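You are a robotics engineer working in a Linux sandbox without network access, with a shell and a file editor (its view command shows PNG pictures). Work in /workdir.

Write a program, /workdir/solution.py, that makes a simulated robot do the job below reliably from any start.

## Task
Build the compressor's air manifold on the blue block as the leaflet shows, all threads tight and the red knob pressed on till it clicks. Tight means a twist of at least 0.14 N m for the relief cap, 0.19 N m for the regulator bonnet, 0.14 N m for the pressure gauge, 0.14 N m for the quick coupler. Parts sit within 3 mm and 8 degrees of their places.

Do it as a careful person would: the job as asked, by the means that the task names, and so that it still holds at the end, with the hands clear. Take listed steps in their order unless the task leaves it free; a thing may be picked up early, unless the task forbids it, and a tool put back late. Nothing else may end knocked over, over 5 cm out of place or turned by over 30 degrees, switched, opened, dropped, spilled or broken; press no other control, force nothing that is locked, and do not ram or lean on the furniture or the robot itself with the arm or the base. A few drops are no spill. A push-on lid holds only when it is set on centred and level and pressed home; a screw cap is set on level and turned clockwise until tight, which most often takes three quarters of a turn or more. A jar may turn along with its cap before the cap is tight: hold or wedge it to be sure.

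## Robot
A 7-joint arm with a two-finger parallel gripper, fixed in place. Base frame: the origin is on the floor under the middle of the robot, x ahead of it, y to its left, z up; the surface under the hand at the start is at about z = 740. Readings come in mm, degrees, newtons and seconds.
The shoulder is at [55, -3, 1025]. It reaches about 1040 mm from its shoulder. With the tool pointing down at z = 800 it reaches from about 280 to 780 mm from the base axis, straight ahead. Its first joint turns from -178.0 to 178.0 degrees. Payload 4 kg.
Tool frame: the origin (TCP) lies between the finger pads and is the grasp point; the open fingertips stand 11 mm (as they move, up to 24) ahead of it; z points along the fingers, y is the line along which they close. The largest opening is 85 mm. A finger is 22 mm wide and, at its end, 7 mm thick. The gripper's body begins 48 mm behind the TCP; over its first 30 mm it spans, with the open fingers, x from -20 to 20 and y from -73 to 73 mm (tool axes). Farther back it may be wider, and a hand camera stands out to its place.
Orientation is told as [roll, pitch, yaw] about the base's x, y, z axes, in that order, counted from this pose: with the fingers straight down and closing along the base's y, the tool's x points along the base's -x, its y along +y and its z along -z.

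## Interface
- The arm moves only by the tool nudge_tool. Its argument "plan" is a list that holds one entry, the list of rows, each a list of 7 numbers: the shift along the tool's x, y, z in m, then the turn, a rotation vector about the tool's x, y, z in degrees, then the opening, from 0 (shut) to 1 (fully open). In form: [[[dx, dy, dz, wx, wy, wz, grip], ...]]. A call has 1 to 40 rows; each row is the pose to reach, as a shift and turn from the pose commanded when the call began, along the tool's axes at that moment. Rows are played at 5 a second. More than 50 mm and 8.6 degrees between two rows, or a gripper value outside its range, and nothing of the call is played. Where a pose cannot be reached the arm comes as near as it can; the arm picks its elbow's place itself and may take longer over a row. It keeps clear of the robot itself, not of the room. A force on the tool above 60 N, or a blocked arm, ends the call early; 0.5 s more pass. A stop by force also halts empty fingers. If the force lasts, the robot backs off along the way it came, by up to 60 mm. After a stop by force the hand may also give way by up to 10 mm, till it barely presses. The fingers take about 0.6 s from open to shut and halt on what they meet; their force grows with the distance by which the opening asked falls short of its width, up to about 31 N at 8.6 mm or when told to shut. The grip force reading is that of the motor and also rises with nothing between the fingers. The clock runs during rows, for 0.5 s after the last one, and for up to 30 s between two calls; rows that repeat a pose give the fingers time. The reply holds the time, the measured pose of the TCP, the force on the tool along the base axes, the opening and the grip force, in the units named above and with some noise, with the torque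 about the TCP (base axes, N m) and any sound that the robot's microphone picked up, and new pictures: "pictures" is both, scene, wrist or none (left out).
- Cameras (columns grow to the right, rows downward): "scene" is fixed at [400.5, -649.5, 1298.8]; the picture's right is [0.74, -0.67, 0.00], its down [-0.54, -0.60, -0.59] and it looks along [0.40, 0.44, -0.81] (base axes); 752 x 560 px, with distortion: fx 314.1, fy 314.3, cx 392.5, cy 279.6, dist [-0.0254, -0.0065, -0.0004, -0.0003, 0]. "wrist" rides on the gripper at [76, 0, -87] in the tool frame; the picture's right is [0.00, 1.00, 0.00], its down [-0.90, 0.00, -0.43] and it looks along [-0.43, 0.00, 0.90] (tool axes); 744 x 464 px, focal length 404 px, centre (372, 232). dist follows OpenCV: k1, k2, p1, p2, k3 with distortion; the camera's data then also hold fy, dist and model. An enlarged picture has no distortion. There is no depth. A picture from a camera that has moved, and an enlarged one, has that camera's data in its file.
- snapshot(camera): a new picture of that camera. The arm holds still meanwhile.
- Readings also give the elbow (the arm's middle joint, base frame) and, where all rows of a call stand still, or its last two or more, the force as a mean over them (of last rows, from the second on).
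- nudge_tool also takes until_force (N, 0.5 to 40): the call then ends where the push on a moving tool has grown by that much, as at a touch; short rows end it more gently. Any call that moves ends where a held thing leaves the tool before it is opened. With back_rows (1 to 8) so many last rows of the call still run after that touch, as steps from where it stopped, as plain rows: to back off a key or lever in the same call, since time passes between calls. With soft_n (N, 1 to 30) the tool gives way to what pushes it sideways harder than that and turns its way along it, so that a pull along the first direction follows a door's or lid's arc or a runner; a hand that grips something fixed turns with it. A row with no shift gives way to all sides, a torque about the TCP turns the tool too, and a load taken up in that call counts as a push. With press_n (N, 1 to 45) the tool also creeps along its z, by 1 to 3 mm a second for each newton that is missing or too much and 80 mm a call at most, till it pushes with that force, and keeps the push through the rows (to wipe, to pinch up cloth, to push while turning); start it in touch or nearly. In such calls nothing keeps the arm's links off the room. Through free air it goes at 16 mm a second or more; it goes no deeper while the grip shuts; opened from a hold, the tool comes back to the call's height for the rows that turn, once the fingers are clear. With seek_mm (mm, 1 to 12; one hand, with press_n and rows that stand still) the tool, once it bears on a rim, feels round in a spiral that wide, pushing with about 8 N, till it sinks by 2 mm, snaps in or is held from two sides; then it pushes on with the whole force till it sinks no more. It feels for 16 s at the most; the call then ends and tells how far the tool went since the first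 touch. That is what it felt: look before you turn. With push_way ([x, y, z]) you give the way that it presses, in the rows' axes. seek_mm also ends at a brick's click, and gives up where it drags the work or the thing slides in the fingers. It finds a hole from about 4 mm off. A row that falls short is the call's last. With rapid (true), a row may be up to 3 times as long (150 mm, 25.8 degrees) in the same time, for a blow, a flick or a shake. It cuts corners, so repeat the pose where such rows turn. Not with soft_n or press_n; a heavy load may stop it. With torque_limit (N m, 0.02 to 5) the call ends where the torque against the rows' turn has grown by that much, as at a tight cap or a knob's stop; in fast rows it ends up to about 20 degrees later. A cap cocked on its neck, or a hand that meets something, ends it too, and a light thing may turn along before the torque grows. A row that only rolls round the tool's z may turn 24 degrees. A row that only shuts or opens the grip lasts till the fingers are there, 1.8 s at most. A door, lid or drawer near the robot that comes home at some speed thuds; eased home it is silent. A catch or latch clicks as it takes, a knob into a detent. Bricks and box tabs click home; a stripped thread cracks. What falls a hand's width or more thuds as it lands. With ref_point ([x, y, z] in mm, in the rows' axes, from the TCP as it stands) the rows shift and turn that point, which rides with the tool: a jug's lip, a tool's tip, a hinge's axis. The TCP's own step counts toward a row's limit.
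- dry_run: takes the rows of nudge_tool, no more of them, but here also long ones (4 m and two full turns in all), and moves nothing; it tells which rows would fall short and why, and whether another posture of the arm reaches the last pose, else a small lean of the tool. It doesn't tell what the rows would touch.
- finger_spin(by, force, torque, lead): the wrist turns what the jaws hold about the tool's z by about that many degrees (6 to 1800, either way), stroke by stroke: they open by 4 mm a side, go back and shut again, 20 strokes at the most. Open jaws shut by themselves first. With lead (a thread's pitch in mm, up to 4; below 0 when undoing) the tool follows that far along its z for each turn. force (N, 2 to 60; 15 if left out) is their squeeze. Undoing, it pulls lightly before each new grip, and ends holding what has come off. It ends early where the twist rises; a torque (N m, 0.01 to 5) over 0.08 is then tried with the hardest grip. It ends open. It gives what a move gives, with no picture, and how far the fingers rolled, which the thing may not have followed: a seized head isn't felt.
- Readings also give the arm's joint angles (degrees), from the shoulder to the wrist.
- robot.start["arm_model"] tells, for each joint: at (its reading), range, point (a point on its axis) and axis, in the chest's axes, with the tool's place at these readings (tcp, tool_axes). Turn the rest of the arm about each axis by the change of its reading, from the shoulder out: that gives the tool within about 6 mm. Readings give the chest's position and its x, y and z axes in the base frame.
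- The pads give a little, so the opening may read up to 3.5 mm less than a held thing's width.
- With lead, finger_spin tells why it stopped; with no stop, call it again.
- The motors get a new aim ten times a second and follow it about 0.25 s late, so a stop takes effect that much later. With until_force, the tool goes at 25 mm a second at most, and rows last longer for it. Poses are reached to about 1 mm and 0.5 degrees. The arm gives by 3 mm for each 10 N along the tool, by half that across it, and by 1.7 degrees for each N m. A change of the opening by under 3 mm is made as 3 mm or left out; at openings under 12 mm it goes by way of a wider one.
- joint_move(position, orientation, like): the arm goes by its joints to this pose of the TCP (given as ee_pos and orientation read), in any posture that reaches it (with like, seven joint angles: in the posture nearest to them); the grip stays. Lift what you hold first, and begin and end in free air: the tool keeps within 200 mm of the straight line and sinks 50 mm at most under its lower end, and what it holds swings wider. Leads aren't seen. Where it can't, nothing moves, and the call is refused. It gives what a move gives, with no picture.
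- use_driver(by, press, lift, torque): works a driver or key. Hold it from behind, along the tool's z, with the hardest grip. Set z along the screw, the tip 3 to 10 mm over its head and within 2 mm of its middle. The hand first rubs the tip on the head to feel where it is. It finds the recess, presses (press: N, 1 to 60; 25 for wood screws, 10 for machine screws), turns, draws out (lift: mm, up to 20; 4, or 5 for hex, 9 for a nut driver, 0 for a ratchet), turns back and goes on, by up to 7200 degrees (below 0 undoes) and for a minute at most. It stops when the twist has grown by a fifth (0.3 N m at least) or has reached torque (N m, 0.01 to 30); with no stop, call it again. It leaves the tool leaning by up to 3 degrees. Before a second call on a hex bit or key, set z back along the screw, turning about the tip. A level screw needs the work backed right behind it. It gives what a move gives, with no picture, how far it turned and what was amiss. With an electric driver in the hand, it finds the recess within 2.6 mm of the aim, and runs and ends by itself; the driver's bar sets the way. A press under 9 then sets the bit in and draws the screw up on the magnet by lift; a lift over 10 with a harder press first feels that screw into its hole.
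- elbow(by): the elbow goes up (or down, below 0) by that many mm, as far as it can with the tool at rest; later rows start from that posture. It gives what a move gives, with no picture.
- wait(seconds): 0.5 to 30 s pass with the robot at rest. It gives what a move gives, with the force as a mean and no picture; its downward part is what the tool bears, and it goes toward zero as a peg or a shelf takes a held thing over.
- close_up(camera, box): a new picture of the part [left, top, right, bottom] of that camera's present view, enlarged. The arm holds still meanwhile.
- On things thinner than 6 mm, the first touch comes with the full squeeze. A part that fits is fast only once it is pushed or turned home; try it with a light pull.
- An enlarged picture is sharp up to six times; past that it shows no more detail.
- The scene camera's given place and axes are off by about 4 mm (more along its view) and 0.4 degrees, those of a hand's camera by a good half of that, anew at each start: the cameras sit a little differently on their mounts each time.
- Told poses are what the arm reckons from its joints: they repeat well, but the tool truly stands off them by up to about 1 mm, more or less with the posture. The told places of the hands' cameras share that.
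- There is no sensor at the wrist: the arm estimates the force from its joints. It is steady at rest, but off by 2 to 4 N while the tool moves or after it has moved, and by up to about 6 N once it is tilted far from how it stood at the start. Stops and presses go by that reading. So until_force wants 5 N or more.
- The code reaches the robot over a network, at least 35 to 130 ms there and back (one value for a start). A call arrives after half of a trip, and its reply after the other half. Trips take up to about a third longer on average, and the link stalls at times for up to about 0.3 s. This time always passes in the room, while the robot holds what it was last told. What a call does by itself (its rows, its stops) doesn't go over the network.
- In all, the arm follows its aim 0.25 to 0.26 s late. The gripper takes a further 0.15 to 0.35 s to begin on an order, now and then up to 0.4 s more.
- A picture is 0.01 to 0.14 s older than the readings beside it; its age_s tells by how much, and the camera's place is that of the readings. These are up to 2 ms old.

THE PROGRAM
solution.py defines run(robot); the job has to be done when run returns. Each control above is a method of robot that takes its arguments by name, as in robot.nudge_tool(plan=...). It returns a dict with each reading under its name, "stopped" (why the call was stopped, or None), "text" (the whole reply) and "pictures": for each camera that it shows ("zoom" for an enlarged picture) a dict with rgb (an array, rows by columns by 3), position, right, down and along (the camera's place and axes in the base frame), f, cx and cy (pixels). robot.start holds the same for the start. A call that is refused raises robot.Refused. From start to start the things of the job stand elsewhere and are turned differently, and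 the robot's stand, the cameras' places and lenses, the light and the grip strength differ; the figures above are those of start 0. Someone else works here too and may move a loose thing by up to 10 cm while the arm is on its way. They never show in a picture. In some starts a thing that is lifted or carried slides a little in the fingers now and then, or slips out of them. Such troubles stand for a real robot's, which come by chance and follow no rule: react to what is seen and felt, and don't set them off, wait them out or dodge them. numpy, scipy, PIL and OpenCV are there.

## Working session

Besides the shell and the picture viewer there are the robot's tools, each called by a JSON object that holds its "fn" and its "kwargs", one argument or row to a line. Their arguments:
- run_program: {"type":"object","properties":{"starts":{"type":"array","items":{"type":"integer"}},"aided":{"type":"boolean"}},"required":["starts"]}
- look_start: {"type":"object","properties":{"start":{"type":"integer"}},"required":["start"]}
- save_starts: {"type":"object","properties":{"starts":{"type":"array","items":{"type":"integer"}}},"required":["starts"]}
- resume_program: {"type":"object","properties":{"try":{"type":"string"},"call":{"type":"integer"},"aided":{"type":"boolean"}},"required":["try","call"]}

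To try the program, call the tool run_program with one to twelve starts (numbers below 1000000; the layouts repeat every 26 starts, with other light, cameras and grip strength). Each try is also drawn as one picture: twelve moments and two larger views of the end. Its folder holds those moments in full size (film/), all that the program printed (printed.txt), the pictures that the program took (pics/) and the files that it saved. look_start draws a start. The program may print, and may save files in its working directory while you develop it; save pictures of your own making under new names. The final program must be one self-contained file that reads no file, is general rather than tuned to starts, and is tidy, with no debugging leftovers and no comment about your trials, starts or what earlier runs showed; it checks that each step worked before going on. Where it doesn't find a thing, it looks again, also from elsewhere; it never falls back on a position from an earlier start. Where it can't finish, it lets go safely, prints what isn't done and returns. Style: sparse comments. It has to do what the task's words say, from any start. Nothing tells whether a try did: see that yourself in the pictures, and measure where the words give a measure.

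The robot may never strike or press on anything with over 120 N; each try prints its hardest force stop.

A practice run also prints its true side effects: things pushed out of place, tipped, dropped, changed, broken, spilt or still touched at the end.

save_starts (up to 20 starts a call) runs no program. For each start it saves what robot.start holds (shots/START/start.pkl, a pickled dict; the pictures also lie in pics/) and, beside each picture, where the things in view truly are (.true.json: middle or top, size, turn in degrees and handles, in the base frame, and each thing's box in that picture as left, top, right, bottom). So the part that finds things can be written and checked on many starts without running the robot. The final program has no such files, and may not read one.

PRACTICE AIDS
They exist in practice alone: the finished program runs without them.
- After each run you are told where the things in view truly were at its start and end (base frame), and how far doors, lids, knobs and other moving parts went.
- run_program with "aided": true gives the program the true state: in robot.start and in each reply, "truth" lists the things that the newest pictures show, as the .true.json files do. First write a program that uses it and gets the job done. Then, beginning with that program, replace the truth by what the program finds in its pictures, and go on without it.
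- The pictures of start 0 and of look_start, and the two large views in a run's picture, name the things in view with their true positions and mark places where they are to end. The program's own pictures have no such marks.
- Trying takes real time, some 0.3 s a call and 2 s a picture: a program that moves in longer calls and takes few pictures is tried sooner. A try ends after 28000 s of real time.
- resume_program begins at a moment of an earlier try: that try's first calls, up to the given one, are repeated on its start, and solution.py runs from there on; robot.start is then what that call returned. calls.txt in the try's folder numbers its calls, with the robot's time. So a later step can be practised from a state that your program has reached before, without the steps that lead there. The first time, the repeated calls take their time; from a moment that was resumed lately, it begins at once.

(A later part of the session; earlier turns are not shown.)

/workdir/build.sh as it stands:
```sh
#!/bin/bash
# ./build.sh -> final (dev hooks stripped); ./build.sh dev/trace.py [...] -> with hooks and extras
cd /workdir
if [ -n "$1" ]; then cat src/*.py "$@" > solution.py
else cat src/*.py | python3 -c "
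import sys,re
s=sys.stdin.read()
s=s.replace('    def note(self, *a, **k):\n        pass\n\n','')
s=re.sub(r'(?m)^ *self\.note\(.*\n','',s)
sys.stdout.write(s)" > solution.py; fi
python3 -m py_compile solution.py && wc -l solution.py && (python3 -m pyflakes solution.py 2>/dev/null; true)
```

```bash
cd /workdir && cat src/40_plan.py src/50_looking.py
```

```text
# ---------------------------------------------------------------- planning grasps

HOVER = 35.0


def clearance(bench, at, frame, gap, skip=(), held=None):
    """The least room to spare between the hand, with what it holds, and the bench; a list of poses gives a list."""
    points, need = hand_cloud(round(gap))
    points = np.asarray(at)[..., None, :] + points @ np.swapaxes(frame, -1, -2)
    spare = (np.minimum(bench.room(points, skip, 40.0), points[..., 2] - bench.table) - need).min(-1)
    if held is not None:
        points = np.asarray(at)[..., None, :] + np.vstack(held.clouds()) @ np.swapaxes(frame, -1, -2)
        spare = np.minimum(spare, np.minimum(bench.room(points, skip), points[..., 2] - bench.table).min(-1))
    return spare


class Grasp:
    """A pose of the tool at a part, the part's width there and how far the fingers open round it."""

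    def __init__(self, part, at, frame, width, opening):
        self.at, self.frame, self.width, self.opening = at, frame, width, opening
        self.held = part.seen_from(at, frame)
        tips = at + fingertip_cloud(opening) @ frame.T
        self.hover = max(HOVER, np.vstack(part.clouds())[:, 2].max() + 6 - tips[:, 2].min())

    def follow(self, part):
        """The tool's pose for the part in a slightly different place."""
        before = self.held.carried_to(self.at, self.frame)
        frame = turn_onto(before.axis, part.axis) @ self.frame
        return part.middle - frame @ self.held.middle, frame

    def poses_for(self, target):
        """Poses of the tool, all round the vertical, that put the part's middle and tilt at the target's."""
        level = Y if abs(self.held.axis[1]) < 0.7 else X
        own = frame_along(self.held.axis, level)
        across = heading(np.arange(0, 360, 15.0))
        if 30 < target.tilt < 150:
            across = unit(np.cross(Z, target.axis)) * [[1], [-1]]
        frames = np.array([frame_along(target.axis, way) @ own.T for way in across])
        return target.middle - frames @ self.held.middle, frames


def turn_onto(a, b):
    return rotation(unit(np.cross(a, b)) * angle_between(a, b))


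def grip_point(part):
    return part.at(part.kind.tips) + Z * tip_ahead(part.kind.width)


def top_grasps(part):
    """Poses straight along an upright part's axis."""
    frames = np.array([tool_frame(yaw) for yaw in range(0, 360, 10)])
    return [(np.tile(grip_point(part), (len(frames), 1)), frames, part.kind.width, np.zeros(len(frames)))]


def side_grasps(part, tilt):
    """Poses with the pads on one step of the part, from which the part can be turned to the given tilt."""
    kind, choices = part.kind, []
    slants = np.arange(-180, 180, 7.5 if tilt < 45 else 15)
    slants = slants[abs(abs(slants) - tilt) < 63]
    spins = np.arange(0, 360, 15.0) if abs(part.axis[2]) > 0.8 else np.add.outer((90, 270), (0, -10, 10, -20, 20, -32, 32)).ravel()
    for step, (low, high, radius) in enumerate(zip(kind.bottoms, kind.tops, kind.radii)):
        if step != kind.hold and high - low < 17.5:
            continue
        places = lattice(span(low + 4, high - 1, 2.5 if kind.length < 30 else 6), (0, -3.5, 3.5, -7, 7), (2.5, 4.5, 7, 11))
        slant, spin, index = lattice(slants, spins, range(len(places))).T
        closing = heading(spin) @ frame_along(part.axis, Z).T
        angle = np.radians(slant)[:, None]
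        along = np.sin(angle) * np.cross(closing, part.axis) - np.cos(angle) * part.axis
        down = along[:, 2] < -0.45
        (height, aside, depth), slant, closing, along = places[index[down].astype(int)].T, slant[down], closing[down], along[down]
        frames = np.stack([np.cross(closing, along), closing, along], -1)
        tip = tip_ahead(2 * radius)
        ats = part.at(height[:, None]) - aside[:, None] * frames[..., 0] - (tip - depth)[:, None] * along
        line = np.arange(low + 0.5, high)
        touch = (part.at(line[:, None]) - ats[:, None]) @ frames
        on_pad = (abs(touch[..., 0]) < 10) & (abs(touch[..., 2] - tip + 18) < 17)
        length = on_pad.sum(1)
        overhang = abs((on_pad * line).sum(1) / np.maximum(length, 1) - kind.length / 2)
        inset = np.minimum(11 - abs(touch[..., 0]), tip - touch[..., 2]).max(1)
        cost = over(min(14, high - low), length) / 4 + 10 * (length < 5) + overhang / 25 + abs(aside) / 7
        cost += over(min(8, 0.6 * radius), inset) / 1.5
        cost += ((abs(slant) - tilt) / 50) ** 2 + 3 * abs(closing[:, 2]) + (step != kind.hold) / 4
        if tilt < 45:
            lowest = (ats + tip * along - part.foot) @ part.axis - 11 * abs(frames[..., 0] @ part.axis)
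            cost += over(1.5, lowest) / 2 + 10 * (lowest < -1.7)
        choices.append((ats, frames, 2 * radius, cost))
    return choices


def end_grasps(part):
    """Poses with a pad on each end face of a lying part."""
    side, lean, aside, depth = lattice((-1, 1), span(-48, 48, 12), (0, -3, 3, -6, 6), (1, 3, 5, 8, 12)).T
    closing = side[:, None] * part.axis
    along = heading(lean + 180) @ frame_along(part.axis, Z).T
    frames = np.stack([np.cross(closing, along), closing, along], -1)
    width = part.kind.length
    ats = part.middle - aside[:, None] * frames[..., 0] - (tip_ahead(width) - depth)[:, None] * along
    return [(ats, frames, width, 4 + abs(aside) / 3 + over(8, depth) / 3)] if 60 < part.tilt < 120 else []


def grasps(part, choices, bench, arm, skip=()):
    """Yields those of the poses that the hand can take, the best first."""
    skip, ranked = [part, *skip], []
    for ats, frames, width, cost in choices:
        cost = cost + np.maximum(arm.strain(ats, frames), arm.strain(ats + Z * 55, frames)) + (angle_between(frames[..., 2], -Z) / 55) ** 2
        cost += angle_between(frames[..., 0] * [1, 1, 0], arm.frame[:, 0] * [1, 1, 0]) / 600
        keep = np.argsort(cost)[:min(5000, (cost < 10).sum())]
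        for opening in {min(85.0, max(15.0, width + extra)) for extra in (12, 7, 4)} if len(keep) else ():
            tips = np.vstack([fingertip_cloud(opening), fingertip_cloud(width)[::2]])
            points = ats[keep, None] + tips @ np.swapaxes(frames[keep], 1, 2)
            room, height = bench.room(points, skip, 10.0).min(1), points[..., 2].min(1) - bench.table
            total = cost[keep] + 8 / np.maximum(room, 0.5) + 2.5 / np.maximum(height, 0.5) + 6 / (opening - width)
            ranked += [(total[k], ats[keep[k]], frames[keep[k]], width, opening) for k in np.nonzero((room > 0.8) & (height > 1.2))[0]]
    for cost, *pose in sorted(ranked, key=lambda entry: entry[0])[:500]:
        grasp = Grasp(part, *pose)
        if fits_round(grasp) and way_clear(bench, grasp.at, grasp.frame, grasp, skip):
            grasp.cost = cost
            yield grasp


def fits_round(grasp):
    """Whether only the pads meet the part, on the way down to it and when they shut."""
    points = hand_cloud(round(grasp.width + 1.5))[0]
    near = points[points[:, 2] > -75]
    if grasp.held.distance(near).min() < 0.2:
        return False
    points = hand_cloud(round(grasp.opening))[0]
    near = points[points[:, 2] > -75] + span(0, HOVER, 7)[:, None, None] * grasp.frame[2]
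    return grasp.held.distance(near).min() > min(2.5, 0.4 * (grasp.opening - grasp.width))


def way_clear(bench, at, frame, grasp, skip):
    """Whether the hand has room at the pose, shut and open, and straight above it."""
    if clearance(bench, at, frame, grasp.opening, skip) < 0 or clearance(bench, at, frame, grasp.width, skip) < 0:
        return False
    return clearance(bench, at + np.array([8, 18, HOVER, 50, 70])[:, None] * Z, frame, grasp.opening, skip).min() > 0


def placing(grasp, target, bench, arm, skip):
    """The easiest frame of the tool that puts the held part on the target."""
    ats, frames = grasp.poses_for(target)
    cost = arm.strain(ats, frames) + arm.strain(ats + Z * HOVER, frames) + 10 * (frames[:, 2, 2] > -0.4)
    cost += angle_between(frames[..., 1] * [1, 1, 0], grasp.frame[:, 1] * [1, 1, 0]) / 600
    for index in np.argsort(cost):
        if cost[index] < 10 and way_clear(bench, ats[index], frames[index], grasp, skip):
            return frames[index]


def route(bench, arm, at, frame, held=None):
    """The lowest path up, across and down to the pose that stays clear of everything."""
    home = bench.block.place([0, 120, 0])
    best, best_spare = None, -np.inf
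    for rise, detour in [(rise, detour) for detour in (False, True) for rise in (0, 25, 50, 90, 140, 200, 280)]:
        level = max(arm.aim[2], at[2], bench.table + 40 + rise)
        stops = [(arm.aim * [1, 1, 0] + Z * level, arm.aim_frame), (at * [1, 1, 0] + Z * level, frame)]
        if detour:
            stops.insert(1, (home * [1, 1, 0] + Z * level, tool_frame(yaw_of(home - arm.shoulder) + 180)))
        across, roll = [], arm.joints[6]
        for start, end in zip(stops, stops[1:]):
            across += arm.swing(start, end, roll)
            roll = arm.posture(*end)[3]
        ats, frames = (np.array(column) for column in zip(stops[0], *across))
        ats[:, 2] = np.minimum(ats[:, 2], np.maximum(arm.ceiling(ats, frames), min(arm.aim[2], at[2])))
        stretch, _, bend, _ = arm.posture(ats, frames)
        path = list(zip(ats, frames))
        beyond = over(stretch, max(728, stretch[0])) + over(min(255, stretch[0]), stretch)
        beyond += over(bend, max(114, bend[0])) + over(min(18, bend[0], bend[-1]), bend) / 20
        ats = np.vstack([ats, (ats[1:] + ats[:-1]) / 2])
        spare = clearance(bench, ats, np.vstack([frames, frames[1:]]), max(arm.gap, arm.opening), held=held)
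        moved = np.minimum(norm(ats - arm.aim), norm(ats - at))
        spare = (spare - np.minimum(14, 0.3 * moved)).min() - 10 * beyond.max()
        if spare > best_spare:
            rising = path[:1] * 2 if path[0][0][2] > arm.aim[2] + 1 else []
            drop = path[-1][0][2] - at[2]
            sinking = [(at + Z * z, frame) for z in span(drop, 0, 40)] if drop > 1 else []
            best, best_spare = rising + path[1:] + sinking + [(at, frame)], spare
        if spare > 0:
            break
    if best_spare < -12:
        raise Trouble('no clear way for the arm')
    return best


# ---------------------------------------------------------------- looking

class Watcher:
    """Moves the hand camera about and keeps the picture of the bench up to date."""

    def __init__(self, robot):
        self.robot, self.arm = robot, Arm(robot)
        self.bench, self.held = None, None
        self.mistakes, self.last_seen = [], {}

    def go(self, at, frame):
        arm = self.arm
        for last_try in (False, False, True):
            if arm.flipped or last_try:
                self.unwind(self.bench.block.place([0, 170, 230]))
            arm.sync()
            if arm.follow(route(self.bench, arm, at, frame, self.held)):
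                raise Trouble('the arm was stopped on its way')
            if arm.off(at, frame) < 4 and (last_try or not arm.flipped):
                return
            self.lift_elbow(0)
        raise Trouble('a pose is out of reach')

    def unwind(self, at):
        """Goes up and across to this place, high over the table, and takes the arm's usual posture there."""
        arm = self.arm
        arm.sync()
        arm.follow([(arm.aim * [1, 1, 0] + Z * at[2], arm.aim_frame), (at, arm.aim_frame)])
        bearing = float(yaw_of(at - arm.shoulder))
        orientation = Rotation.from_matrix(tool_frame(bearing + 180) @ TOOL_DOWN).as_euler('xyz', degrees=True)
        try:
            arm.read(self.robot.joint_move(position=at.tolist(), orientation=orientation.tolist(), like=[bearing, 20, 0, 90, 0, 70, 0]))
        except self.robot.Refused:
            self.lift_elbow(0)
        self.note('unwind', joints=arm.joints.round(), at=arm.at - at)

    def fly(self, at, frame):
        """Goes straight to a pose high over the table."""
        arm = self.arm
        arm.sync()
        poses = arm.swing((arm.aim, arm.aim_frame), (at, frame), arm.joints[6])
        arm.follow(poses + poses[-1:])

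    def lift_elbow(self, beyond=25):
        if abs(self.arm.joints[2]) > beyond:
            self.arm.read(self.robot.elbow(by=150))

    def locate_block(self):
        """A first guess of the block from the scene camera, or else from the hand's."""
        arm = self.arm
        views, bearings = [View(self.robot.start['pictures']['scene'])], list(range(-90, 91, 30))
        arm.look()
        arm.move(arm.aim * [1, 1, 0] + Z * 1060)
        if abs(wrap(arm.joints[0] - yaw_of(arm.at))) > 90 or arm.flipped:
            self.unwind(arm.aim)
        self.lift_elbow(10)
        while True:
            for view in views:
                block = spot_block(view)
                if block is not None:
                    return fit_block(block, [view], np.zeros(6), (10, 6, 4, 3), slack=(30, 30, 0.01, 10))[0]
            if not bearings:
                raise Trouble('the block is nowhere to be seen')
            bearing = bearings.pop(0)
            self.fly(heading(bearing) * 500 + Z * 1100, tool_frame(bearing + 180, 25))
            views = [View(self.robot.snapshot(camera='scene')['pictures']['scene']), arm.look()]

    def survey_poses(self, block):
        side = 1 if (self.arm.at - block.centre) @ block.axes[:, 0] > 0 else -1
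        stations = [(x, 100, 25) for x in (300, 100, -100, -300)] + [(x, -130, 31) for x in (-300, -100, 100, 300)]
        return [camera_pose(block.place([x * side, y, -BLOCK_HEIGHT]), 390, tool_frame(block.yaw + 90, pitch))
                for x, y, pitch in stations]

    def survey(self):
        """Finds the block, the hand camera's error and all that stands round the block."""
        arm, block = self.arm, self.locate_block()
        views, close = [], []
        for pose in self.survey_poses(block):
            self.fly(*pose)
            views.append(arm.look())
        block = search_block(block, views)
        side = np.sign((arm.at - block.centre) @ block.axes[:, 0])
        for x, yaw, pitch in ((70, 170, 10), (-70, 90, -5), (-70, 0, 25), (70, 10, -10)):
            target = block.place(X * x * side)
            self.fly(*camera_pose(target, 270, tool_frame(block.yaw + yaw, pitch)))
            close.append(arm.look(target, 75))
        block, mount, agree = fit_block(block, views + close, np.zeros(6), (5, 4, 3, 2, 1.5, 1, 0.7, 0.5), mount_slack=(2.5, 0.3))
        self.note('block', agree=agree)
        if agree < 0.3:
            raise Trouble('the block does not look as it should')
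        arm.mount, self.bench = mount, Bench(block, views)
        add_parts(KINDS, self.spots(), self.bench, views)
        self.bench.map_others(views)

    def spots(self):
        return self.bench.block.place(lattice(span(-450, 450, 3), span(-320, 300, 3), (0,)))

    def viewpoint(self, part, avoid=None, distances=(270, 320)):
        """A pose from which the hand camera sees all of the part from close by, not from near avoid."""
        arm, bench = self.arm, self.bench
        options = [camera_pose(part.middle, distance, tool_frame(yaw, pitch))
                   for yaw in range(0, 360, 20) for pitch in (0, 12, 25, 37, 48) for distance in distances]
        ats, frames = (np.array(column) for column in zip(*options))
        eyes = ats + frames @ CAMERA_AT
        cost = arm.strain(ats, frames) + norm(eyes - part.middle) / 150 + abs(angle_between(eyes - part.middle, Z) - 22) / 25
        cost += angle_between(frames[..., 0] * [1, 1, 0], arm.frame[:, 0] * [1, 1, 0]) / 150
        if avoid is not None:
            cost += over(35, angle_between(eyes - part.middle, avoid - part.middle)) / 8
        outline = np.vstack(part.clouds(-1.0))
        for index in np.argsort(cost)[:40]:
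            cost[index] += 6 * bench.hidden(eyes[index], outline, [part]).mean() - 100
        for index in np.argsort(cost):
            if clearance(bench, ats[index], frames[index], 85) > 12:
                return ats[index], frames[index]
        raise Trouble(f'there is no place to look at the {part.kind.name} from')

    def look_from(self, pose):
        self.lift_elbow()
        self.go(*pose)
        if self.arm.opening < 85:
            self.arm.grip(85)

    def missing(self):
        kinds = list(KINDS)
        for part in self.bench.loose + self.bench.fitted:
            kinds.remove(part.kind)
        return kinds

    def lose(self, part):
        self.last_seen[part.kind] = part.middle
        self.bench.loose = [other for other in self.bench.loose if other is not part]

    def take_stock(self, views, sure=None):
        """Strikes off the parts that are no longer in their places and looks for all that are missing."""
        bench = self.bench
        for part in bench.loose:
            outline = np.vstack(part.clouds(-1.0))
            clear = [view for view in views if view.lookup(view.project(outline))[2].mean() > 0.9
                     and bench.hidden(view.at, outline, [part]).mean() < 0.3]
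            if clear and part is not sure:
                share = judge(part, NO_SHIFT, clear, [bench.unexplained(view, [part]) for view in clear])[0][0]
                if share < 0.15 and refine(part, bench, clear, part)[1] < 0.35:
                    self.lose(part)
        if self.missing():
            spots = self.spots()
            spots = spots[np.any([view.lookup(view.project(spots))[2] for view in views], 0)]
            add_parts(self.missing(), spots, bench, views, self.mistakes)

    def search(self, kind):
        """Looks round the place where the part was last seen, then over the whole bench."""
        bench = self.bench
        rounds = [self.survey_poses(bench.block)]
        if kind in self.last_seen:
            spot = Part.standing(kind, self.last_seen[kind] * [1, 1, 0] + Z * bench.table)
            first = self.viewpoint(spot, distances=(340, 380))
            rounds.insert(0, [first, self.viewpoint(spot, first[0] + first[1] @ CAMERA_AT, (340, 380))])
        for poses in rounds:
            views = []
            for pose in poses:
                self.look_from(pose)
                views.append(self.arm.look())
            self.take_stock(views)
            if any(part.kind is kind for part in bench.loose):
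                return
        self.mistakes.clear()

    def inspect(self, part):
        """Looks at the part from close by, from a second side if in doubt; gives it as found, if it is there."""
        arm, bench = self.arm, self.bench
        views, found = [], part
        for enough in (1.6, 0.9):
            self.look_from(self.viewpoint(part, views[0].at if views else None))
            views.append(arm.look(found.middle, part.reach + 24))
            found, score, agree = recognise(part, bench, views)
            if score > enough or score < 0.6:
                break
        self.lose(part)
        if score > 0.9 and agree > 0.45:
            bench.loose.append(found)
        else:
            self.mistakes.append((part, 35 if score > 0.9 else 8))
            found = None
        self.take_stock([arm.look()], found)
        return found

    def next_of(self, kind):
        """The loose part of this kind that is nearest to standing in the open."""
        return min((part for part in self.bench.loose if part.kind is kind), default=None,
                   key=lambda part: 2 * part.tilt + norm(part.middle - self.bench.block.place(Y * 150)))

    def find(self, kind):
        """A loose part of this kind, freshly seen from close by."""
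        for _ in range(6):
            part = self.next_of(kind)
            found = self.search(kind) if part is None else self.inspect(part)
            if found is not None:
                return found
        raise Trouble(f'the {kind.name} is nowhere to be seen')
```

```bash
cd /workdir && cat src/60_handling.py src/90_job.py; cat dev/trace.py dev/rep.sh
```

```text
# ---------------------------------------------------------------- handling parts

class Handler(Watcher):
    """Takes parts up, turns them over and sets them down."""

    def __init__(self, robot):
        super().__init__(robot)
        self.grasp = None

    def stages(self, part):
        """Free spots on the table between the robot and the block, the best first."""
        bench = self.bench
        local = lattice(span(-210, 210, 30), (130, 150, 170), (-BLOCK_HEIGHT,))
        spots = bench.block.place(local)
        room = np.full(len(spots), 150.0)
        for other in bench.loose:
            if other is not part:
                room = np.minimum(room, norm((spots - other.middle) * [1, 1, 0]) - other.reach)
        return spots[np.argsort(abs(local[:, 0]) / 5 + abs(local[:, 1] - 150) / 2 - room)[:3]]

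    def plan(self, part, choices, targets, most=np.inf):
        """The best grasp, target and frame of the tool at the target."""
        for count, grasp in enumerate(grasps(part, choices, self.bench, self.arm)):
            if count > 40 or grasp.cost > most:
                return None
            for target in targets:
                frame = placing(grasp, target, self.bench, self.arm, [part])
                if frame is not None:
                    return grasp, target, frame

    def plan_staging(self, part, choosy=True):
        """A move that stands the part up in the open or, if that is awkward or cannot be done, lays it down there."""
        kind, spots = part.kind, self.stages(part)
        tilt = kind.tilts[0]
        standing = [Part.standing(kind, spot + Z * drop) for drop in (0, 1.5, 3) for spot in spots[:2]]
        lying = [Part.resting(kind, spot, lying_axis(tilt, self.bench.block.yaw + yaw)) for spot in spots[:2] for yaw in (0, 180)]
        plan = self.plan(part, top_grasps(part), standing[:2]) if part.tilt < 10 else None
        return (plan or self.plan(part, side_grasps(part, 0), standing, 6.5 if choosy else np.inf)
                or self.plan(part, side_grasps(part, tilt), lying) or self.plan(part, end_grasps(part), lying))

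    def pick(self, part, grasp):
        """Takes the part and lifts it a little."""
        arm, bench, name = self.arm, self.bench, part.kind.name
        self.go(grasp.at + Z * grasp.hover, grasp.frame)
        arm.settle(grasp.at + Z * grasp.hover, grasp.frame)
        view = arm.look(part.middle, part.reach + 10)
        seen, agree = refine(part, bench, [view], part, (2, 1.5, 1, 0.7, 0.5))
        share = judge(seen, NO_SHIFT, [view], [bench.unexplained(view, [part])])[0][0]
        self.note('hover', share=share, agree=agree, part=part, seen=seen, view=view)
        if agree < 0.35 or agree + share < 0.5 or norm(seen.middle - part.middle) > 4:
            raise Trouble(f'the {name} is not where it was')
        at, frame = grasp.follow(seen)
        arm.play([(at + Z * grasp.hover, frame)] * 3, [grasp.opening] * 3)
        if arm.move(at + Z * 4, frame, step=6, until_force=8):
            raise Trouble(f'the fingers met something at the {name}')
        arm.settle(at + Z * 4, frame)
        arm.move(at, frame, step=2, rest=1, until_force=8)
        arm.grip(0)
        if abs(arm.gap - grasp.width + 0.5) > 3:
            raise Trouble(f'the grip on the {name} is wrong')
        held = seen.seen_from(arm.at, arm.frame)
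        axis = held.axis * [1, 0, 1] if abs(held.axis[1]) < 0.7 else Y * held.axis[1]
        self.held, self.grasp = Part(part.kind, held.middle * [1, 0, 1], axis), grasp
        self.lose(part)
        arm.move(arm.aim + Z * 20, step=7, rest=1)
        self.check_hold()

    def note(self, *a, **k):
        pass

    def carried(self):
        return self.held.carried_to(self.arm.at, self.arm.frame)

    def holding(self):
        return self.held is not None and self.arm.gap > 3.5

    def check_hold(self):
        if not self.holding():
            raise Trouble(f'the {self.held.kind.name} slipped out')

    def look_at_held(self):
        """Corrects the held part's place in the hand, where it may have slid down or tipped."""
        arm, part = self.arm, self.carried()
        self.check_hold()
        view = arm.look(part.middle, part.reach + 15)
        colours = [view.colours(self.bench.shade)]
        across = np.cross(arm.frame[:, 1], -Z)
        axes = frame_along(np.cross(across, arm.frame[:, 1]), across)
        pads = arm.at + arm.frame[:, 2] * (tip_ahead(arm.gap) - 5)

        aside = 0.1 + 2 * norm(arm.frame[:2, 2])

        def best(tips, tipping):
            fits = []
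            for slid, tip in lattice((0, 3, 6, 10), tips):
                seen, agree = fit_part(part.moved(axes[:, 2] * slid, axes[:, 1] * tip, pads), [view], (3, 2, 1.5, 1, 0.7, 0.5),
                                       (aside, 0.7, 2, 0.2, tipping, 0.2), axes, pivot=pads)
                fits.append((seen, agree + judge(seen, NO_SHIFT, [view], colours)[0][0] - norm(seen.middle - part.middle) / 50))
            return max(fits, key=lambda fit: fit[1])

        (seen, score), (tipped, tipped_score) = best((0,), 0.05), best((0, -10, 10), 4)
        shift = (seen.middle - part.middle) @ axes
        seen = part.moved(axes @ (shift - np.clip(shift, -1.2, 1.2) * [1, 0, 1]))
        if angle_between(tipped.axis, part.axis) > 4 and tipped_score > score + 0.3:
            seen = tipped
        self.note('held', view=view, part=part, seen=seen, shift=shift, tipped=tipped, scores=(score, tipped_score))
        self.held = seen.seen_from(arm.at, arm.frame)

    def pose_for(self, target, frame):
        """The tool's pose, as near this frame as may be, that puts the held part on the target."""
        frame = turn_onto(frame @ self.held.axis, target.axis) @ frame
        return target.middle - frame @ self.held.middle, frame

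    def release(self, opening, rise=HOVER):
        arm = self.arm
        self.held = None
        arm.grip(opening)
        arm.move(arm.aim + Z * rise, step=9, rest=1)

    def set_down(self, target, frame):
        arm = self.arm
        at, frame = self.pose_for(target, frame)
        self.go(at + Z * 18, frame)
        self.look_at_held()
        at, frame = self.pose_for(target, frame)
        arm.settle(at + Z * 15, frame)
        arm.move(at + Z * 4, step=3, until_force=8) or arm.move(at - Z * 1.5, step=0.8, rest=1, until_force=5)
        self.check_hold()
        self.bench.loose.append(Part.resting(target.kind, target.middle * [1, 1, 0] + Z * self.bench.table, target.axis))
        self.release(self.grasp.opening, self.grasp.hover)

    def stage(self, part, choosy=True):
        """Brings the part nearer to standing in the open; if it is hemmed in, takes a neighbour away instead."""
        plan, name = self.plan_staging(part, choosy), part.kind.name
        neighbours = [other for other in self.bench.loose if other is not part and norm(other.middle - part.middle) < 130]
        for other in sorted(neighbours, key=lambda other: norm(other.middle - part.middle) - other.reach):
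            if plan:
                break
            part = self.inspect(other)
            plan = part and self.plan_staging(part)
        if not plan:
            raise Trouble(f'there is no way to take the {name}')
        grasp, target, frame = plan
        self.pick(part, grasp)
        self.set_down(target, frame)

    def free_hand(self):
        """After a trouble: sets down what the hand still holds and lifts the hand clear."""
        arm = self.arm
        if self.holding():
            part = self.carried()
            axis = Z if part.tilt < 45 else lying_axis(part.kind.tilts[0], yaw_of(part.axis))
            try:
                arm.move(arm.at + Z * 20, step=7)
                return self.set_down(Part.resting(part.kind, self.stages(None)[0], axis), arm.frame)
            except Trouble:
                if self.holding():
                    arm.move(arm.aim * [1, 1, 0] + Z * self.bench.table, step=2, until_force=6)
        if self.held is not None:
            self.last_seen[self.held.kind] = self.carried().middle
        self.release(max(arm.opening, min(85.0, arm.gap + 8)))


# ---------------------------------------------------------------- the job

class Step:
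    """A part and its port. Heights are of the part's foot over the block: mouth where it may first touch,
    seat where the hand lowers it to, home where it ends. tight is the twist that a thread needs."""

    def __init__(self, kind, port, mouth, seat, home, turns=0, tight=0.0):
        self.kind, self.port, self.mouth, self.seat, self.home = kind, port, mouth, seat, home
        self.turns, self.tight = turns, tight
        self.part, self.block, self.turned, self.done = None, None, 0.0, False

    def standing(self, block, height):
        return Part.standing(self.kind, block.port(self.port) + Z * height)

    def seated(self, part, in_hand=False):
        """Whether the part is low enough; one that drops home by its weight has to be there once it is let go."""
        height = self.home if self.kind is PIN and not in_hand else self.seat
        return part is not None and part.foot[2] - self.block.centre[2] < height + (2.7 if self.turns else 3.5)

    def height(self):
        """Where the foot is after the turns so far."""
        return np.interp(self.turned, (0, 360 * self.turns), (self.seat, self.home))


def leaflet_steps():
    return [Step(POPPET, 'relief', 14, 6, 6),
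            Step(SMALL_SPRING, 'relief', 32, 23.9, 23.9),
            Step(CAP, 'relief', 48, 9.2, 3.2, turns=4, tight=0.14),
            Step(PIN, 'regulator', 5, -4, -12),
            Step(PISTON, 'regulator', 19, 6.1, 6.1),
            Step(LARGE_SPRING, 'regulator', 38, 28.9, 28.9),
            Step(BONNET, 'regulator', 61, 9.3, 3.3, turns=3, tight=0.19),
            Step(KNOB, 'regulator', 78.3, 68.5, 66.2),
            Step(GAUGE, 'gauge', 0, -5.1, -9.1, turns=4, tight=0.14),
            Step(COUPLER, 'inner', 0, -4.1, -8.1, turns=4, tight=0.14),
            Step(COUPLER, 'outer', 0, -4.1, -8.1, turns=4, tight=0.14)]


class Fitter(Handler):
    def __init__(self, robot):
        super().__init__(robot)
        self.steps = leaflet_steps()

    def stack(self, step):
        """The steps whose parts stand on this step's port, from the bottom up."""
        return [other for other in self.steps if other.port == step.port and other.part is not None]

    def window(self, step):
        """The widest range of the tool's yaw, up to 240 degrees, in which the hand has room on the port."""
        arm, bench = self.arm, self.bench
        at = grip_point(step.standing(bench.block, step.home if step.turns else step.seat))
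        yaws = yaw_of(at - arm.shoulder) + 180 + span(-150, 150, 10)
        ats, frames = np.tile(at, (len(yaws), 1)), np.array([tool_frame(yaw) for yaw in yaws])
        skip = [other.part for other in self.stack(step)] + bench.fittings
        room = np.minimum(*(clearance(bench, ats, frames, step.kind.width + extra, skip) for extra in (0, 8)))
        for least in (1.0, -1.5):
            runs, count = ndimage.label(room > least)
            free = yaws[runs == np.bincount(runs)[1:].argmax() + 1] if count else []
            if len(free) > (3 if step.turns else 0):
                return max(free[0], free.mean() - 120), min(free[-1], free.mean() + 120)
        raise Trouble(f'there is no room to fit the {step.kind.name}')

    def working_frame(self, step):
        low, high = self.window(step)
        middle = (low + high) / 2
        near = np.clip(middle + wrap(split_lean(self.arm.frame)[1] - middle), max(low, middle - 70), min(high, middle + 70))
        return tool_frame(high if step.turns else near)

    def sight_block(self, step):
        """The block as seen from where the hand is now, which takes out the arm's errors in this posture."""
        arm, bench = self.arm, self.bench
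        view = arm.look(bench.block.port(step.port), 70)
        hiders = bench.fitted + bench.loose + ([self.carried()] if self.held is not None else [])
        block, _, agree = fit_block(bench.block, [view], arm.mount, (2, 1.5, 1, 0.7, 0.5), (1, 1, 0.01, 0.01),
                                    hidden=lambda eye, points: np.any([part.hides(eye, points, -0.7) for part in hiders], 0))
        self.note('sight', view=view, block=block, agree=agree)
        step.block = block if agree > 0.3 else bench.block

    def clear_round(self, step):
        """Moves away the parts that the hand could no longer take once this step's part stands on its port."""
        bench, kind = self.bench, step.kind
        post = Part.standing(Kind('post', list(zip(kind.tops + 5, kind.radii + 4, kind.colours))), bench.block.port(step.port) + Z * step.home)
        for _ in range(8):
            bench.fitted.append(post)
            near = [part for part in bench.loose if norm((part.middle - post.middle)[:2]) < 130]
            own = self.next_of(kind)
            hemmed = next((part for part in near if part is not own and not self.plan_staging(part)), None)
            bench.fitted.pop()
            if hemmed is None:
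                return
            self.note('hemmed', name=hemmed.kind.name)
            hemmed = self.inspect(hemmed)
            if hemmed is not None:
                self.stage(hemmed)

    def fetch(self, step):
        """Takes the step's part from above, once it stands upright with room round it."""
        for count in range(6):
            part = self.find(step.kind)
            grasp = next(grasps(part, top_grasps(part), self.bench, self.arm), None) if part.tilt < 10 else None
            if grasp:
                return self.pick(part, grasp)
            self.stage(part, choosy=count == 0)
        raise Trouble(f'the {step.kind.name} will not stand upright')

    def lower(self, at):
        """Goes down to this place, or as far as a firm push takes the held part."""
        arm = self.arm
        for _ in range(6):
            if not arm.move(arm.aim * [1, 1, 0] + Z * at[2], step=1.5, rest=1, until_force=6):
                return
            self.check_hold()
            touch = arm.at[2]
            arm.move(arm.aim - Z * 7, step=1.5, rest=2)
            sunk = touch - arm.at[2]
            arm.move(arm.aim * [1, 1, 0] + Z * (arm.at[2] - 0.5), rest=1)
            if sunk < 2 or arm.at[2] < at[2] + 0.5:
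                return

    def insert(self, step):
        """Lowers the held part onto its seat, trying round the port if it lands on the rim."""
        arm, frame = self.arm, self.working_frame(step)
        at, frame = self.pose_for(step.standing(self.bench.block, step.mouth + 18), frame)
        self.go(at, frame)
        arm.settle(at, frame)
        self.sight_block(step)
        height, skip = step.mouth, [other.part for other in self.stack(step)]
        for shift in [np.zeros(3)] + [heading(yaw) * radius for radius in (1.1, 2.1) for yaw in (0, 180, 90, 270)]:
            self.look_at_held()
            at, frame = self.pose_for(step.standing(step.block, step.seat), frame)
< truncated lines 295-297 >
...hift + Z * (height - step.seat + 4)
            arm.move(above, frame, step=3, until_force=8)
            arm.settle(above, frame)
            self.lower(at - Z * np.clip(clearance(self.bench, at, frame, step.kind.width + 8, skip), 0, 7))
            self.check_hold()
            self.note('insert', step=step, at=at, shift=shift)
            if step.seated(self.carried(), in_hand=True):
                step.part, self.held = step.standing(self.bench.block, step.home), None
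                return self.bench.fitted.append(step.part)
            height = self.carried().foot[2] - step.block.centre[2]
            arm.move(arm.aim + Z * 5, step=2.5, rest=1)
        raise Trouble(f'the {step.kind.name} will not go in')

    def take_hold(self, step):
        """Grips a part that already stands on its thread."""
        arm, frame = self.arm, self.working_frame(step)
        rise = Z * (step.kind.length - step.kind.tips + 15)
        self.go(grip_point(step.standing(self.bench.block, step.seat)) + rise, frame)
        self.sight_block(step)
        at = grip_point(step.standing(step.block, step.height()))
        arm.grip(step.kind.width + 8)
        arm.settle(at + rise, frame)
        if arm.move(at, step=4, rest=1, until_force=8):
            raise Trouble(f'the fingers met something at the {step.kind.name}')
        arm.grip(0)

    def regrip(self, step, yaw, back):
        """Opens, goes back to the yaw at the height that the thread has come to, and grips again; gives the idle twist."""
        arm, opening = self.arm, step.kind.width + 8
        at = grip_point(step.standing(step.block, step.height()))
        arm.play([(arm.aim * [1, 1, 0] + Z * arm.at[2], arm.aim_frame)] * 3, [arm.opening, opening, opening])
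        idle = arm.twist
        poses = [(at, arm.aim_frame)] + [(at, frame) for _, frame in arm.roll(-back - 3)] + [(at, tool_frame(yaw))] * 3
        if arm.play(poses, [opening] * (len(poses) - 1) + [0]) or abs(arm.gap - step.kind.width + 0.5) > 3:
            raise Trouble(f'the grip on the {step.kind.name} is wrong')
        return idle

    def tighten(self, step, idle):
        """Turns on by small steps; whether the twist came well over what the thread needs."""
        arm, most = self.arm, 0.0
        for _ in range(15):
            arm.play(arm.roll(2))
            most = max(most, arm.twist - idle)
            self.note('twist', twist=arm.twist - idle)
            if most > step.tight + 0.35:
                break
        return most > step.tight + 0.08

    def screw(self, step):
        """Turns the gripped part clockwise, stroke by stroke, until it is tight."""
        arm, (low, high) = self.arm, self.window(step)
        middle, full = (low + high) / 2, 360 * step.turns
        idle, stops = [], 0

        def yaw():
            return middle + wrap(split_lean(arm.aim_frame)[1] - middle)

        if angle_between(arm.frame[:, 2], -Z) > 2 or norm((arm.at - step.block.port(step.port))[:2]) > 2:
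            self.regrip(step, high, high - yaw())
        for _ in range(int((full + 360) / (high - low)) + 10):
            start, pressed = yaw(), arm.aim - Z * 2
            stopped = arm.play([(pressed, arm.aim_frame)] + [(pressed, frame) for _, frame in arm.roll(start - low)], torque_limit=0.3)
            step.turned += start - yaw()
            stops = stops + 1 if stopped and start - yaw() < 60 else int(bool(stopped))
            self.note('stroke', step=step, stopped=stopped)
            idle.append(self.regrip(step, high, high - yaw()))
            if stops >= (2 if step.turned > full - 90 else 6) or step.turned > full + 120:
                if self.tighten(step, np.median(idle)):
                    return
        raise Trouble(f'the {step.kind.name} does not get tight')

    def press(self, step):
        """Presses the knob with the shut fingertips till it clicks."""
        arm, frame = self.arm, self.working_frame(step)
        top = step.standing(step.block, step.seat).at(step.kind.length) + Z * tip_ahead(0)
        self.go(top + Z * 20, frame)
        arm.grip(0)
        for force in (30, 40):
            arm.move(top + Z * 8, step=8)
            arm.move(top - Z * 22, step=1.5, until_force=force) or arm.move(top - Z * 32, step=1.5, until_force=8)
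            self.note('press', step=step, top=top)
            arm.move(top + Z * 25, step=6)
            if arm.clicked:
                return arm.grip(step.kind.width + 8)
        raise Trouble('the knob does not click')

    def seen_on_port(self, step):
        """The part as it stands on its port, seen from here; None if it is not there."""
        part = step.standing(step.block, step.home)
        view = self.arm.look(part.middle, part.reach + 15)
        colours = [view.colours(self.bench.shade)]
        rim = step.block.centre[2] + min(step.mouth, PORTS[step.port][1]) + 0.5
        fits = [fit_part(part.moved(Z * rise), [view], (2, 1.5, 1, 0.7, 0.5), (0.5, 0.5, 3, 2, 2, 0.1),
                         hidden=lambda eye, points: points[:, 2] < rim) for rise in (0, 3, 6, 9)]
        scores = np.array([agree + judge(seen, NO_SHIFT, [view], colours)[0][0] for seen, agree in fits])
        self.note('on_port', step=step, view=view, fits=fits, scores=scores)
        return fits[np.argmax(scores - [0, 0.1, 0.25, 0.25])][0] if scores.max() > 0.75 else None

    def audit(self, step):
        """Looks at the step's port and takes up again those steps whose parts do not sit on it."""
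        bench = self.bench
        for top in reversed(self.stack(step)):
            if top.done and top.turns:
                return
            eye, seen = None, None
            for _ in range(2):
                at, frame = self.viewpoint(top.part, eye, (200, 270))
                self.look_from((at, frame))
                eye, seen = at + frame @ CAMERA_AT, self.seen_on_port(top) or seen
                if top.seated(seen):
                    return
            bench.fitted.remove(top.part)
            self.last_seen[top.kind] = top.part.middle
            top.part, top.turned, top.done = None, 0.0, False
            if seen is not None:
                return bench.loose.append(seen)

    def fit(self, step):
        if step.part is None:
            self.clear_round(step)
            self.fetch(step)
            self.arm.clicked = False
            self.insert(step)
        elif step.turns:
            self.take_hold(step)
        if step.turns:
            self.screw(step)
        self.release(step.kind.width + 8, max(HOVER, step.kind.length - step.kind.tips + 8))
        if step.kind is KNOB:
            self.press(step)
        elif not step.turns and not step.seated(self.seen_on_port(step)):
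            raise Trouble(f'the {step.kind.name} does not sit on its port')
        step.done = True

    def pending(self):
        return [step for step in self.steps if not step.done]

    def build(self):
        troubles, shaken = dict.fromkeys(self.steps, 0), None
        while self.pending():
            try:
                if shaken is not None:
                    self.free_hand()
                    self.audit(shaken)
                step, shaken = self.pending()[0], None
                self.note('step', step=step)
                self.fit(step)
            except (Trouble, self.robot.Refused) as trouble:
                self.note('trouble', trouble=trouble)
                troubles[step] += 1
                shaken = step
                if troubles[step] > 7:
                    raise

    def withdraw(self):
        arm, block = self.arm, self.bench.block
        home = block.place([0, 170, 200])
        self.go(home, tool_frame(yaw_of(home - arm.shoulder) + 180))


def run(robot):
    fitter = Fitter(robot)
    for stage in (fitter.survey, fitter.build, fitter.free_hand, fitter.withdraw):
        try:
            stage()
        except (Trouble, robot.Refused) as trouble:
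            print(f'Trouble: {trouble}.')
            if fitter.bench is None:
                break
    if fitter.pending():
        print('Not done:', ', '.join(step.kind.name for step in fitter.pending()))


import pickle, time, traceback
_T=dict(f=None,n=0,robot=None,truth={},call=0)
def log(*a):
    if _T['f'] is None: _T['f']=open('log.txt','w')
    with np.printoptions(precision=2,suppress=True,linewidth=200):
        print('%6.1f #%d'%(_T.get('t',0),_T['call']),*[round(float(x),2) if isinstance(x,(float,np.floating)) else x for x in a],file=_T['f'],flush=True)
def pack(v,**k):
    return dict(png=cv2.imencode('.jpg',v.rgb,[1,95,cv2.IMWRITE_JPEG_SAMPLING_FACTOR,cv2.IMWRITE_JPEG_SAMPLING_FACTOR_444])[1].tobytes(),position=v.told_at,right=v.told_axes[:,0],down=v.told_axes[:,1],along=v.told_axes[:,2],f=v.f,cx=v.cx,cy=v.cy,gap=getattr(v,'gap',None),**k)
def pp(p): return None if p is None else (p.kind.name,p.middle,p.axis)
def state(w,field=False):
    a,b=w.arm,w.bench
    d=dict(at=a.at,frame=a.frame,aim=a.aim,aim_frame=a.aim_frame,gap=a.gap,opening=a.opening,mount=a.mount,joints=a.joints,shoulder=a.shoulder,lens=a.lens,held=pp(w.held))
    if b: d.update(block=(b.block.centre,b.block.yaw),shade=b.shade,loose=[pp(p) for p in b.loose],fitted=[pp(p) for p in b.fitted],leaflet=None if b.leaflet is None else b.leaflet.corners)
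    if b and field: d.update(field=None if b.field is None else b.field.astype(np.float16),field_low=b.field_low)
    return d
def keep(tag,w,field=False,**k):
    with open('keep.pkl','ab') as f: pickle.dump(dict(tag=tag,t=_T.get('t',0),call=_T['call'],state=state(w,field),truth=_T['truth'],**k),f)
class Spy:
    def __init__(self,robot): self._r=robot; self.start=robot.start; self.Refused=robot.Refused; self.calls=0
    def __getattr__(self,n):
        f=getattr(self._r,n)
        def g(**k):
            r=f(**k); self.calls+=1; _T['t']=r.get('t',_T.get('t',0)); _T['call']=self.calls; _T['reply']=r
            if r.get('truth') is not None: _T['truth']=r['truth']
            lines=[l for l in r['text'].split('\n') if any(w in l for w in ('sound','short','heard','click','thud'))]
            st=r.get('stopped') or ''
            if lines or (st and 'as much as was asked' not in st and 'torque grew' not in st): log('   !',n,st[:110],' / '.join(lines)[:160])
            return r
        return g
def true_of(part):
    c=[t for t in _T['truth'] if t['name']==part.kind.name]
    if not c: return ''
    t=min(c,key=lambda t:norm(t['centre']-part.middle))
    return 'tb %s tilt %s/%.0f'%((np.array(t['centre'])-part.middle).round(1),t['tilt'],part.tilt)
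_vinit=View.__init__
def vinit(self,picture,mount=np.zeros(6),gap=None): _vinit(self,picture,mount,gap); self.gap=gap
View.__init__=vinit
def wrap_method(cls,name,after):
    f=getattr(cls,name)
    def g(self,*a,**k):
        r=f(self,*a,**k); after(self,r,*a,**k); return r
    setattr(cls,name,g)
def _inspect(self,r,part):
    log('inspect',part.kind.name,*(('LOST',) if r is None else (true_of(r),'moved',(r.middle-part.middle).round(1))))
wrap_method(Watcher,'inspect',_inspect)
wrap_method(Watcher,'search',lambda self,r,kind:log('SEARCH',kind.name,[k.name for k in self.missing()]))
_recognise=recognise
def recognise(part,bench,views):
    r=_recognise(part,bench,views); log('  recognise',part.kind.name,r[1],r[2]); keep('recognise',_T['w'],views=[pack(v) for v in views],part=pp(part),found=pp(r[0])); return r
_stock=Watcher.take_stock
def stock(self,views,sure=None):
    before=list(self.bench.loose); _stock(self,views,sure)
    gone=[p for p in before if not any(p is q for q in self.bench.loose)]; new=[p for p in self.bench.loose if not any(p is q for q in before)]
    if gone or new or self.missing():
        log('  STOCK gone',[p.kind.name for p in gone],'new',[(p.kind.name,true_of(p)) for p in new],'missing',[k.name for k in self.missing()]); keep('stock',self,views=[pack(v) for v in views],before=[pp(p) for p in before])
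Watcher.take_stock=stock
def _pick(self,r,part,g):
    log('pick',part.kind.name,'cost',g.cost,'lean',round(angle_between(g.frame[:,2],-Z)),'slant',round(angle_between(g.held.axis,-Z)),'w',g.width,'gap',self.arm.gap,'grip',_T['reply']['grasp_force'],'J',self.arm.joints.round())
wrap_method(Handler,'pick',_pick)
_map=Bench.map_others
def map_others(self,views): _map(self,views); keep('survey',_T['w'],True,views=[pack(v) for v in views])
Bench.map_others=map_others
wrap_method(Watcher,'survey',lambda self,r:log('survey',self.bench.block.centre,self.bench.block.yaw,self.arm.mount,len(self.bench.loose),'leaflet',self.bench.leaflet is not None))
def note(self,tag,**k):
    arm=self.arm
    if tag=='hover':
        log('  hover share',k['share'],'agree',k['agree'],k['seen'].middle-k['part'].middle,true_of(k['seen'])); keep(tag,self,view=pack(k['view']),part=pp(k['part']),seen=pp(k['seen']))
    elif tag=='held':
        p=k['part']; log('  held','SLID' if norm(k['seen'].middle-p.middle)>1.5 or angle_between(k['seen'].axis,p.axis)>1 else '',k['shift'],'tip',angle_between(k['tipped'].axis,p.axis),np.array(k['scores']),true_of(p),'gap',arm.gap)
        keep(tag,self,view=pack(k['view']),part=pp(p),steady=pp(k['seen']))
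    elif tag=='step': log('=====',k['step'].kind.name)
    elif tag=='sight':
        log('  sight',k['block'].centre-self.bench.block.centre,k['agree']); keep(tag,self,view=pack(k['view']),block=k['block'].centre)
    elif tag=='insert':
        log('insert',k['step'].kind.name,'shift',k['shift'][:2],'off',arm.at-k['at'],'foot',self.carried().foot[2]-k['step'].block.centre[2]-k['step'].seat,arm.force); keep(tag,self,at=k['at'])
    elif tag=='stroke': log('  stroke',round(k['step'].turned),arm.at-arm.aim,arm.twist,'STOP' if k['stopped'] else '')
    elif tag=='twist': log('  twist',k['twist'])
    elif tag=='press': log('press',arm.at-k['top'],arm.force,arm.clicked)
    elif tag=='on_port':
        s=k['step']; log('on_port',s.kind.name,np.array([(f.foot[2]-s.block.centre[2]-s.home,a,c) for (f,a),c in zip(k['fits'],k['scores'])]).ravel(),[(t['foot_top_z'],t['tilt']) for t in _T['truth'] if t['name']==s.kind.name and norm((t['centre']-s.block.port(s.port))[:2])<20])
        keep(tag,self,view=pack(k['view']),step=(s.kind.name,s.port,s.home),block=s.block.centre)
    elif tag=='trouble': log('TROUBLE',k['trouble']); keep(tag,self)
    else: log(tag,k)
Handler.note=note
_finit=Fitter.__init__
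def finit(self,robot): _finit(self,robot); _T['w']=self
Fitter.__init__=finit
_run=run
def run(robot):
    t0=time.process_time()
    try: _run(Spy(robot))
    except Exception: log('CRASH',traceback.format_exc()[-700:]); keep('crash',_T['w']); print('CRASH')
    log('end cpu',time.process_time()-t0)
#!/bin/bash
# short report of a run: troubles, slides, searches
for d in runs/$1_start*; do echo "-- $d $(grep -m1 'pick ' $d/log.txt | grep -o 'grip [0-9.]*') picks $(grep -c ' pick ' $d/log.txt) $(tail -1 $d/log.txt | cut -c1-40)"
grep -E "TROUBLE|SLID|CRASH|SEARCH|LOST|hemmed|   ! |insert.*shift \[ ?-?(0\. +-?)?[12]" $d/log.txt | grep -v "heard: snap$" | cut -c1-${2:-170} | head -${3:-14}; done
```

```bash
cd /workdir && ./build.sh dev/trace.py
```

```text
1944 solution.py
```

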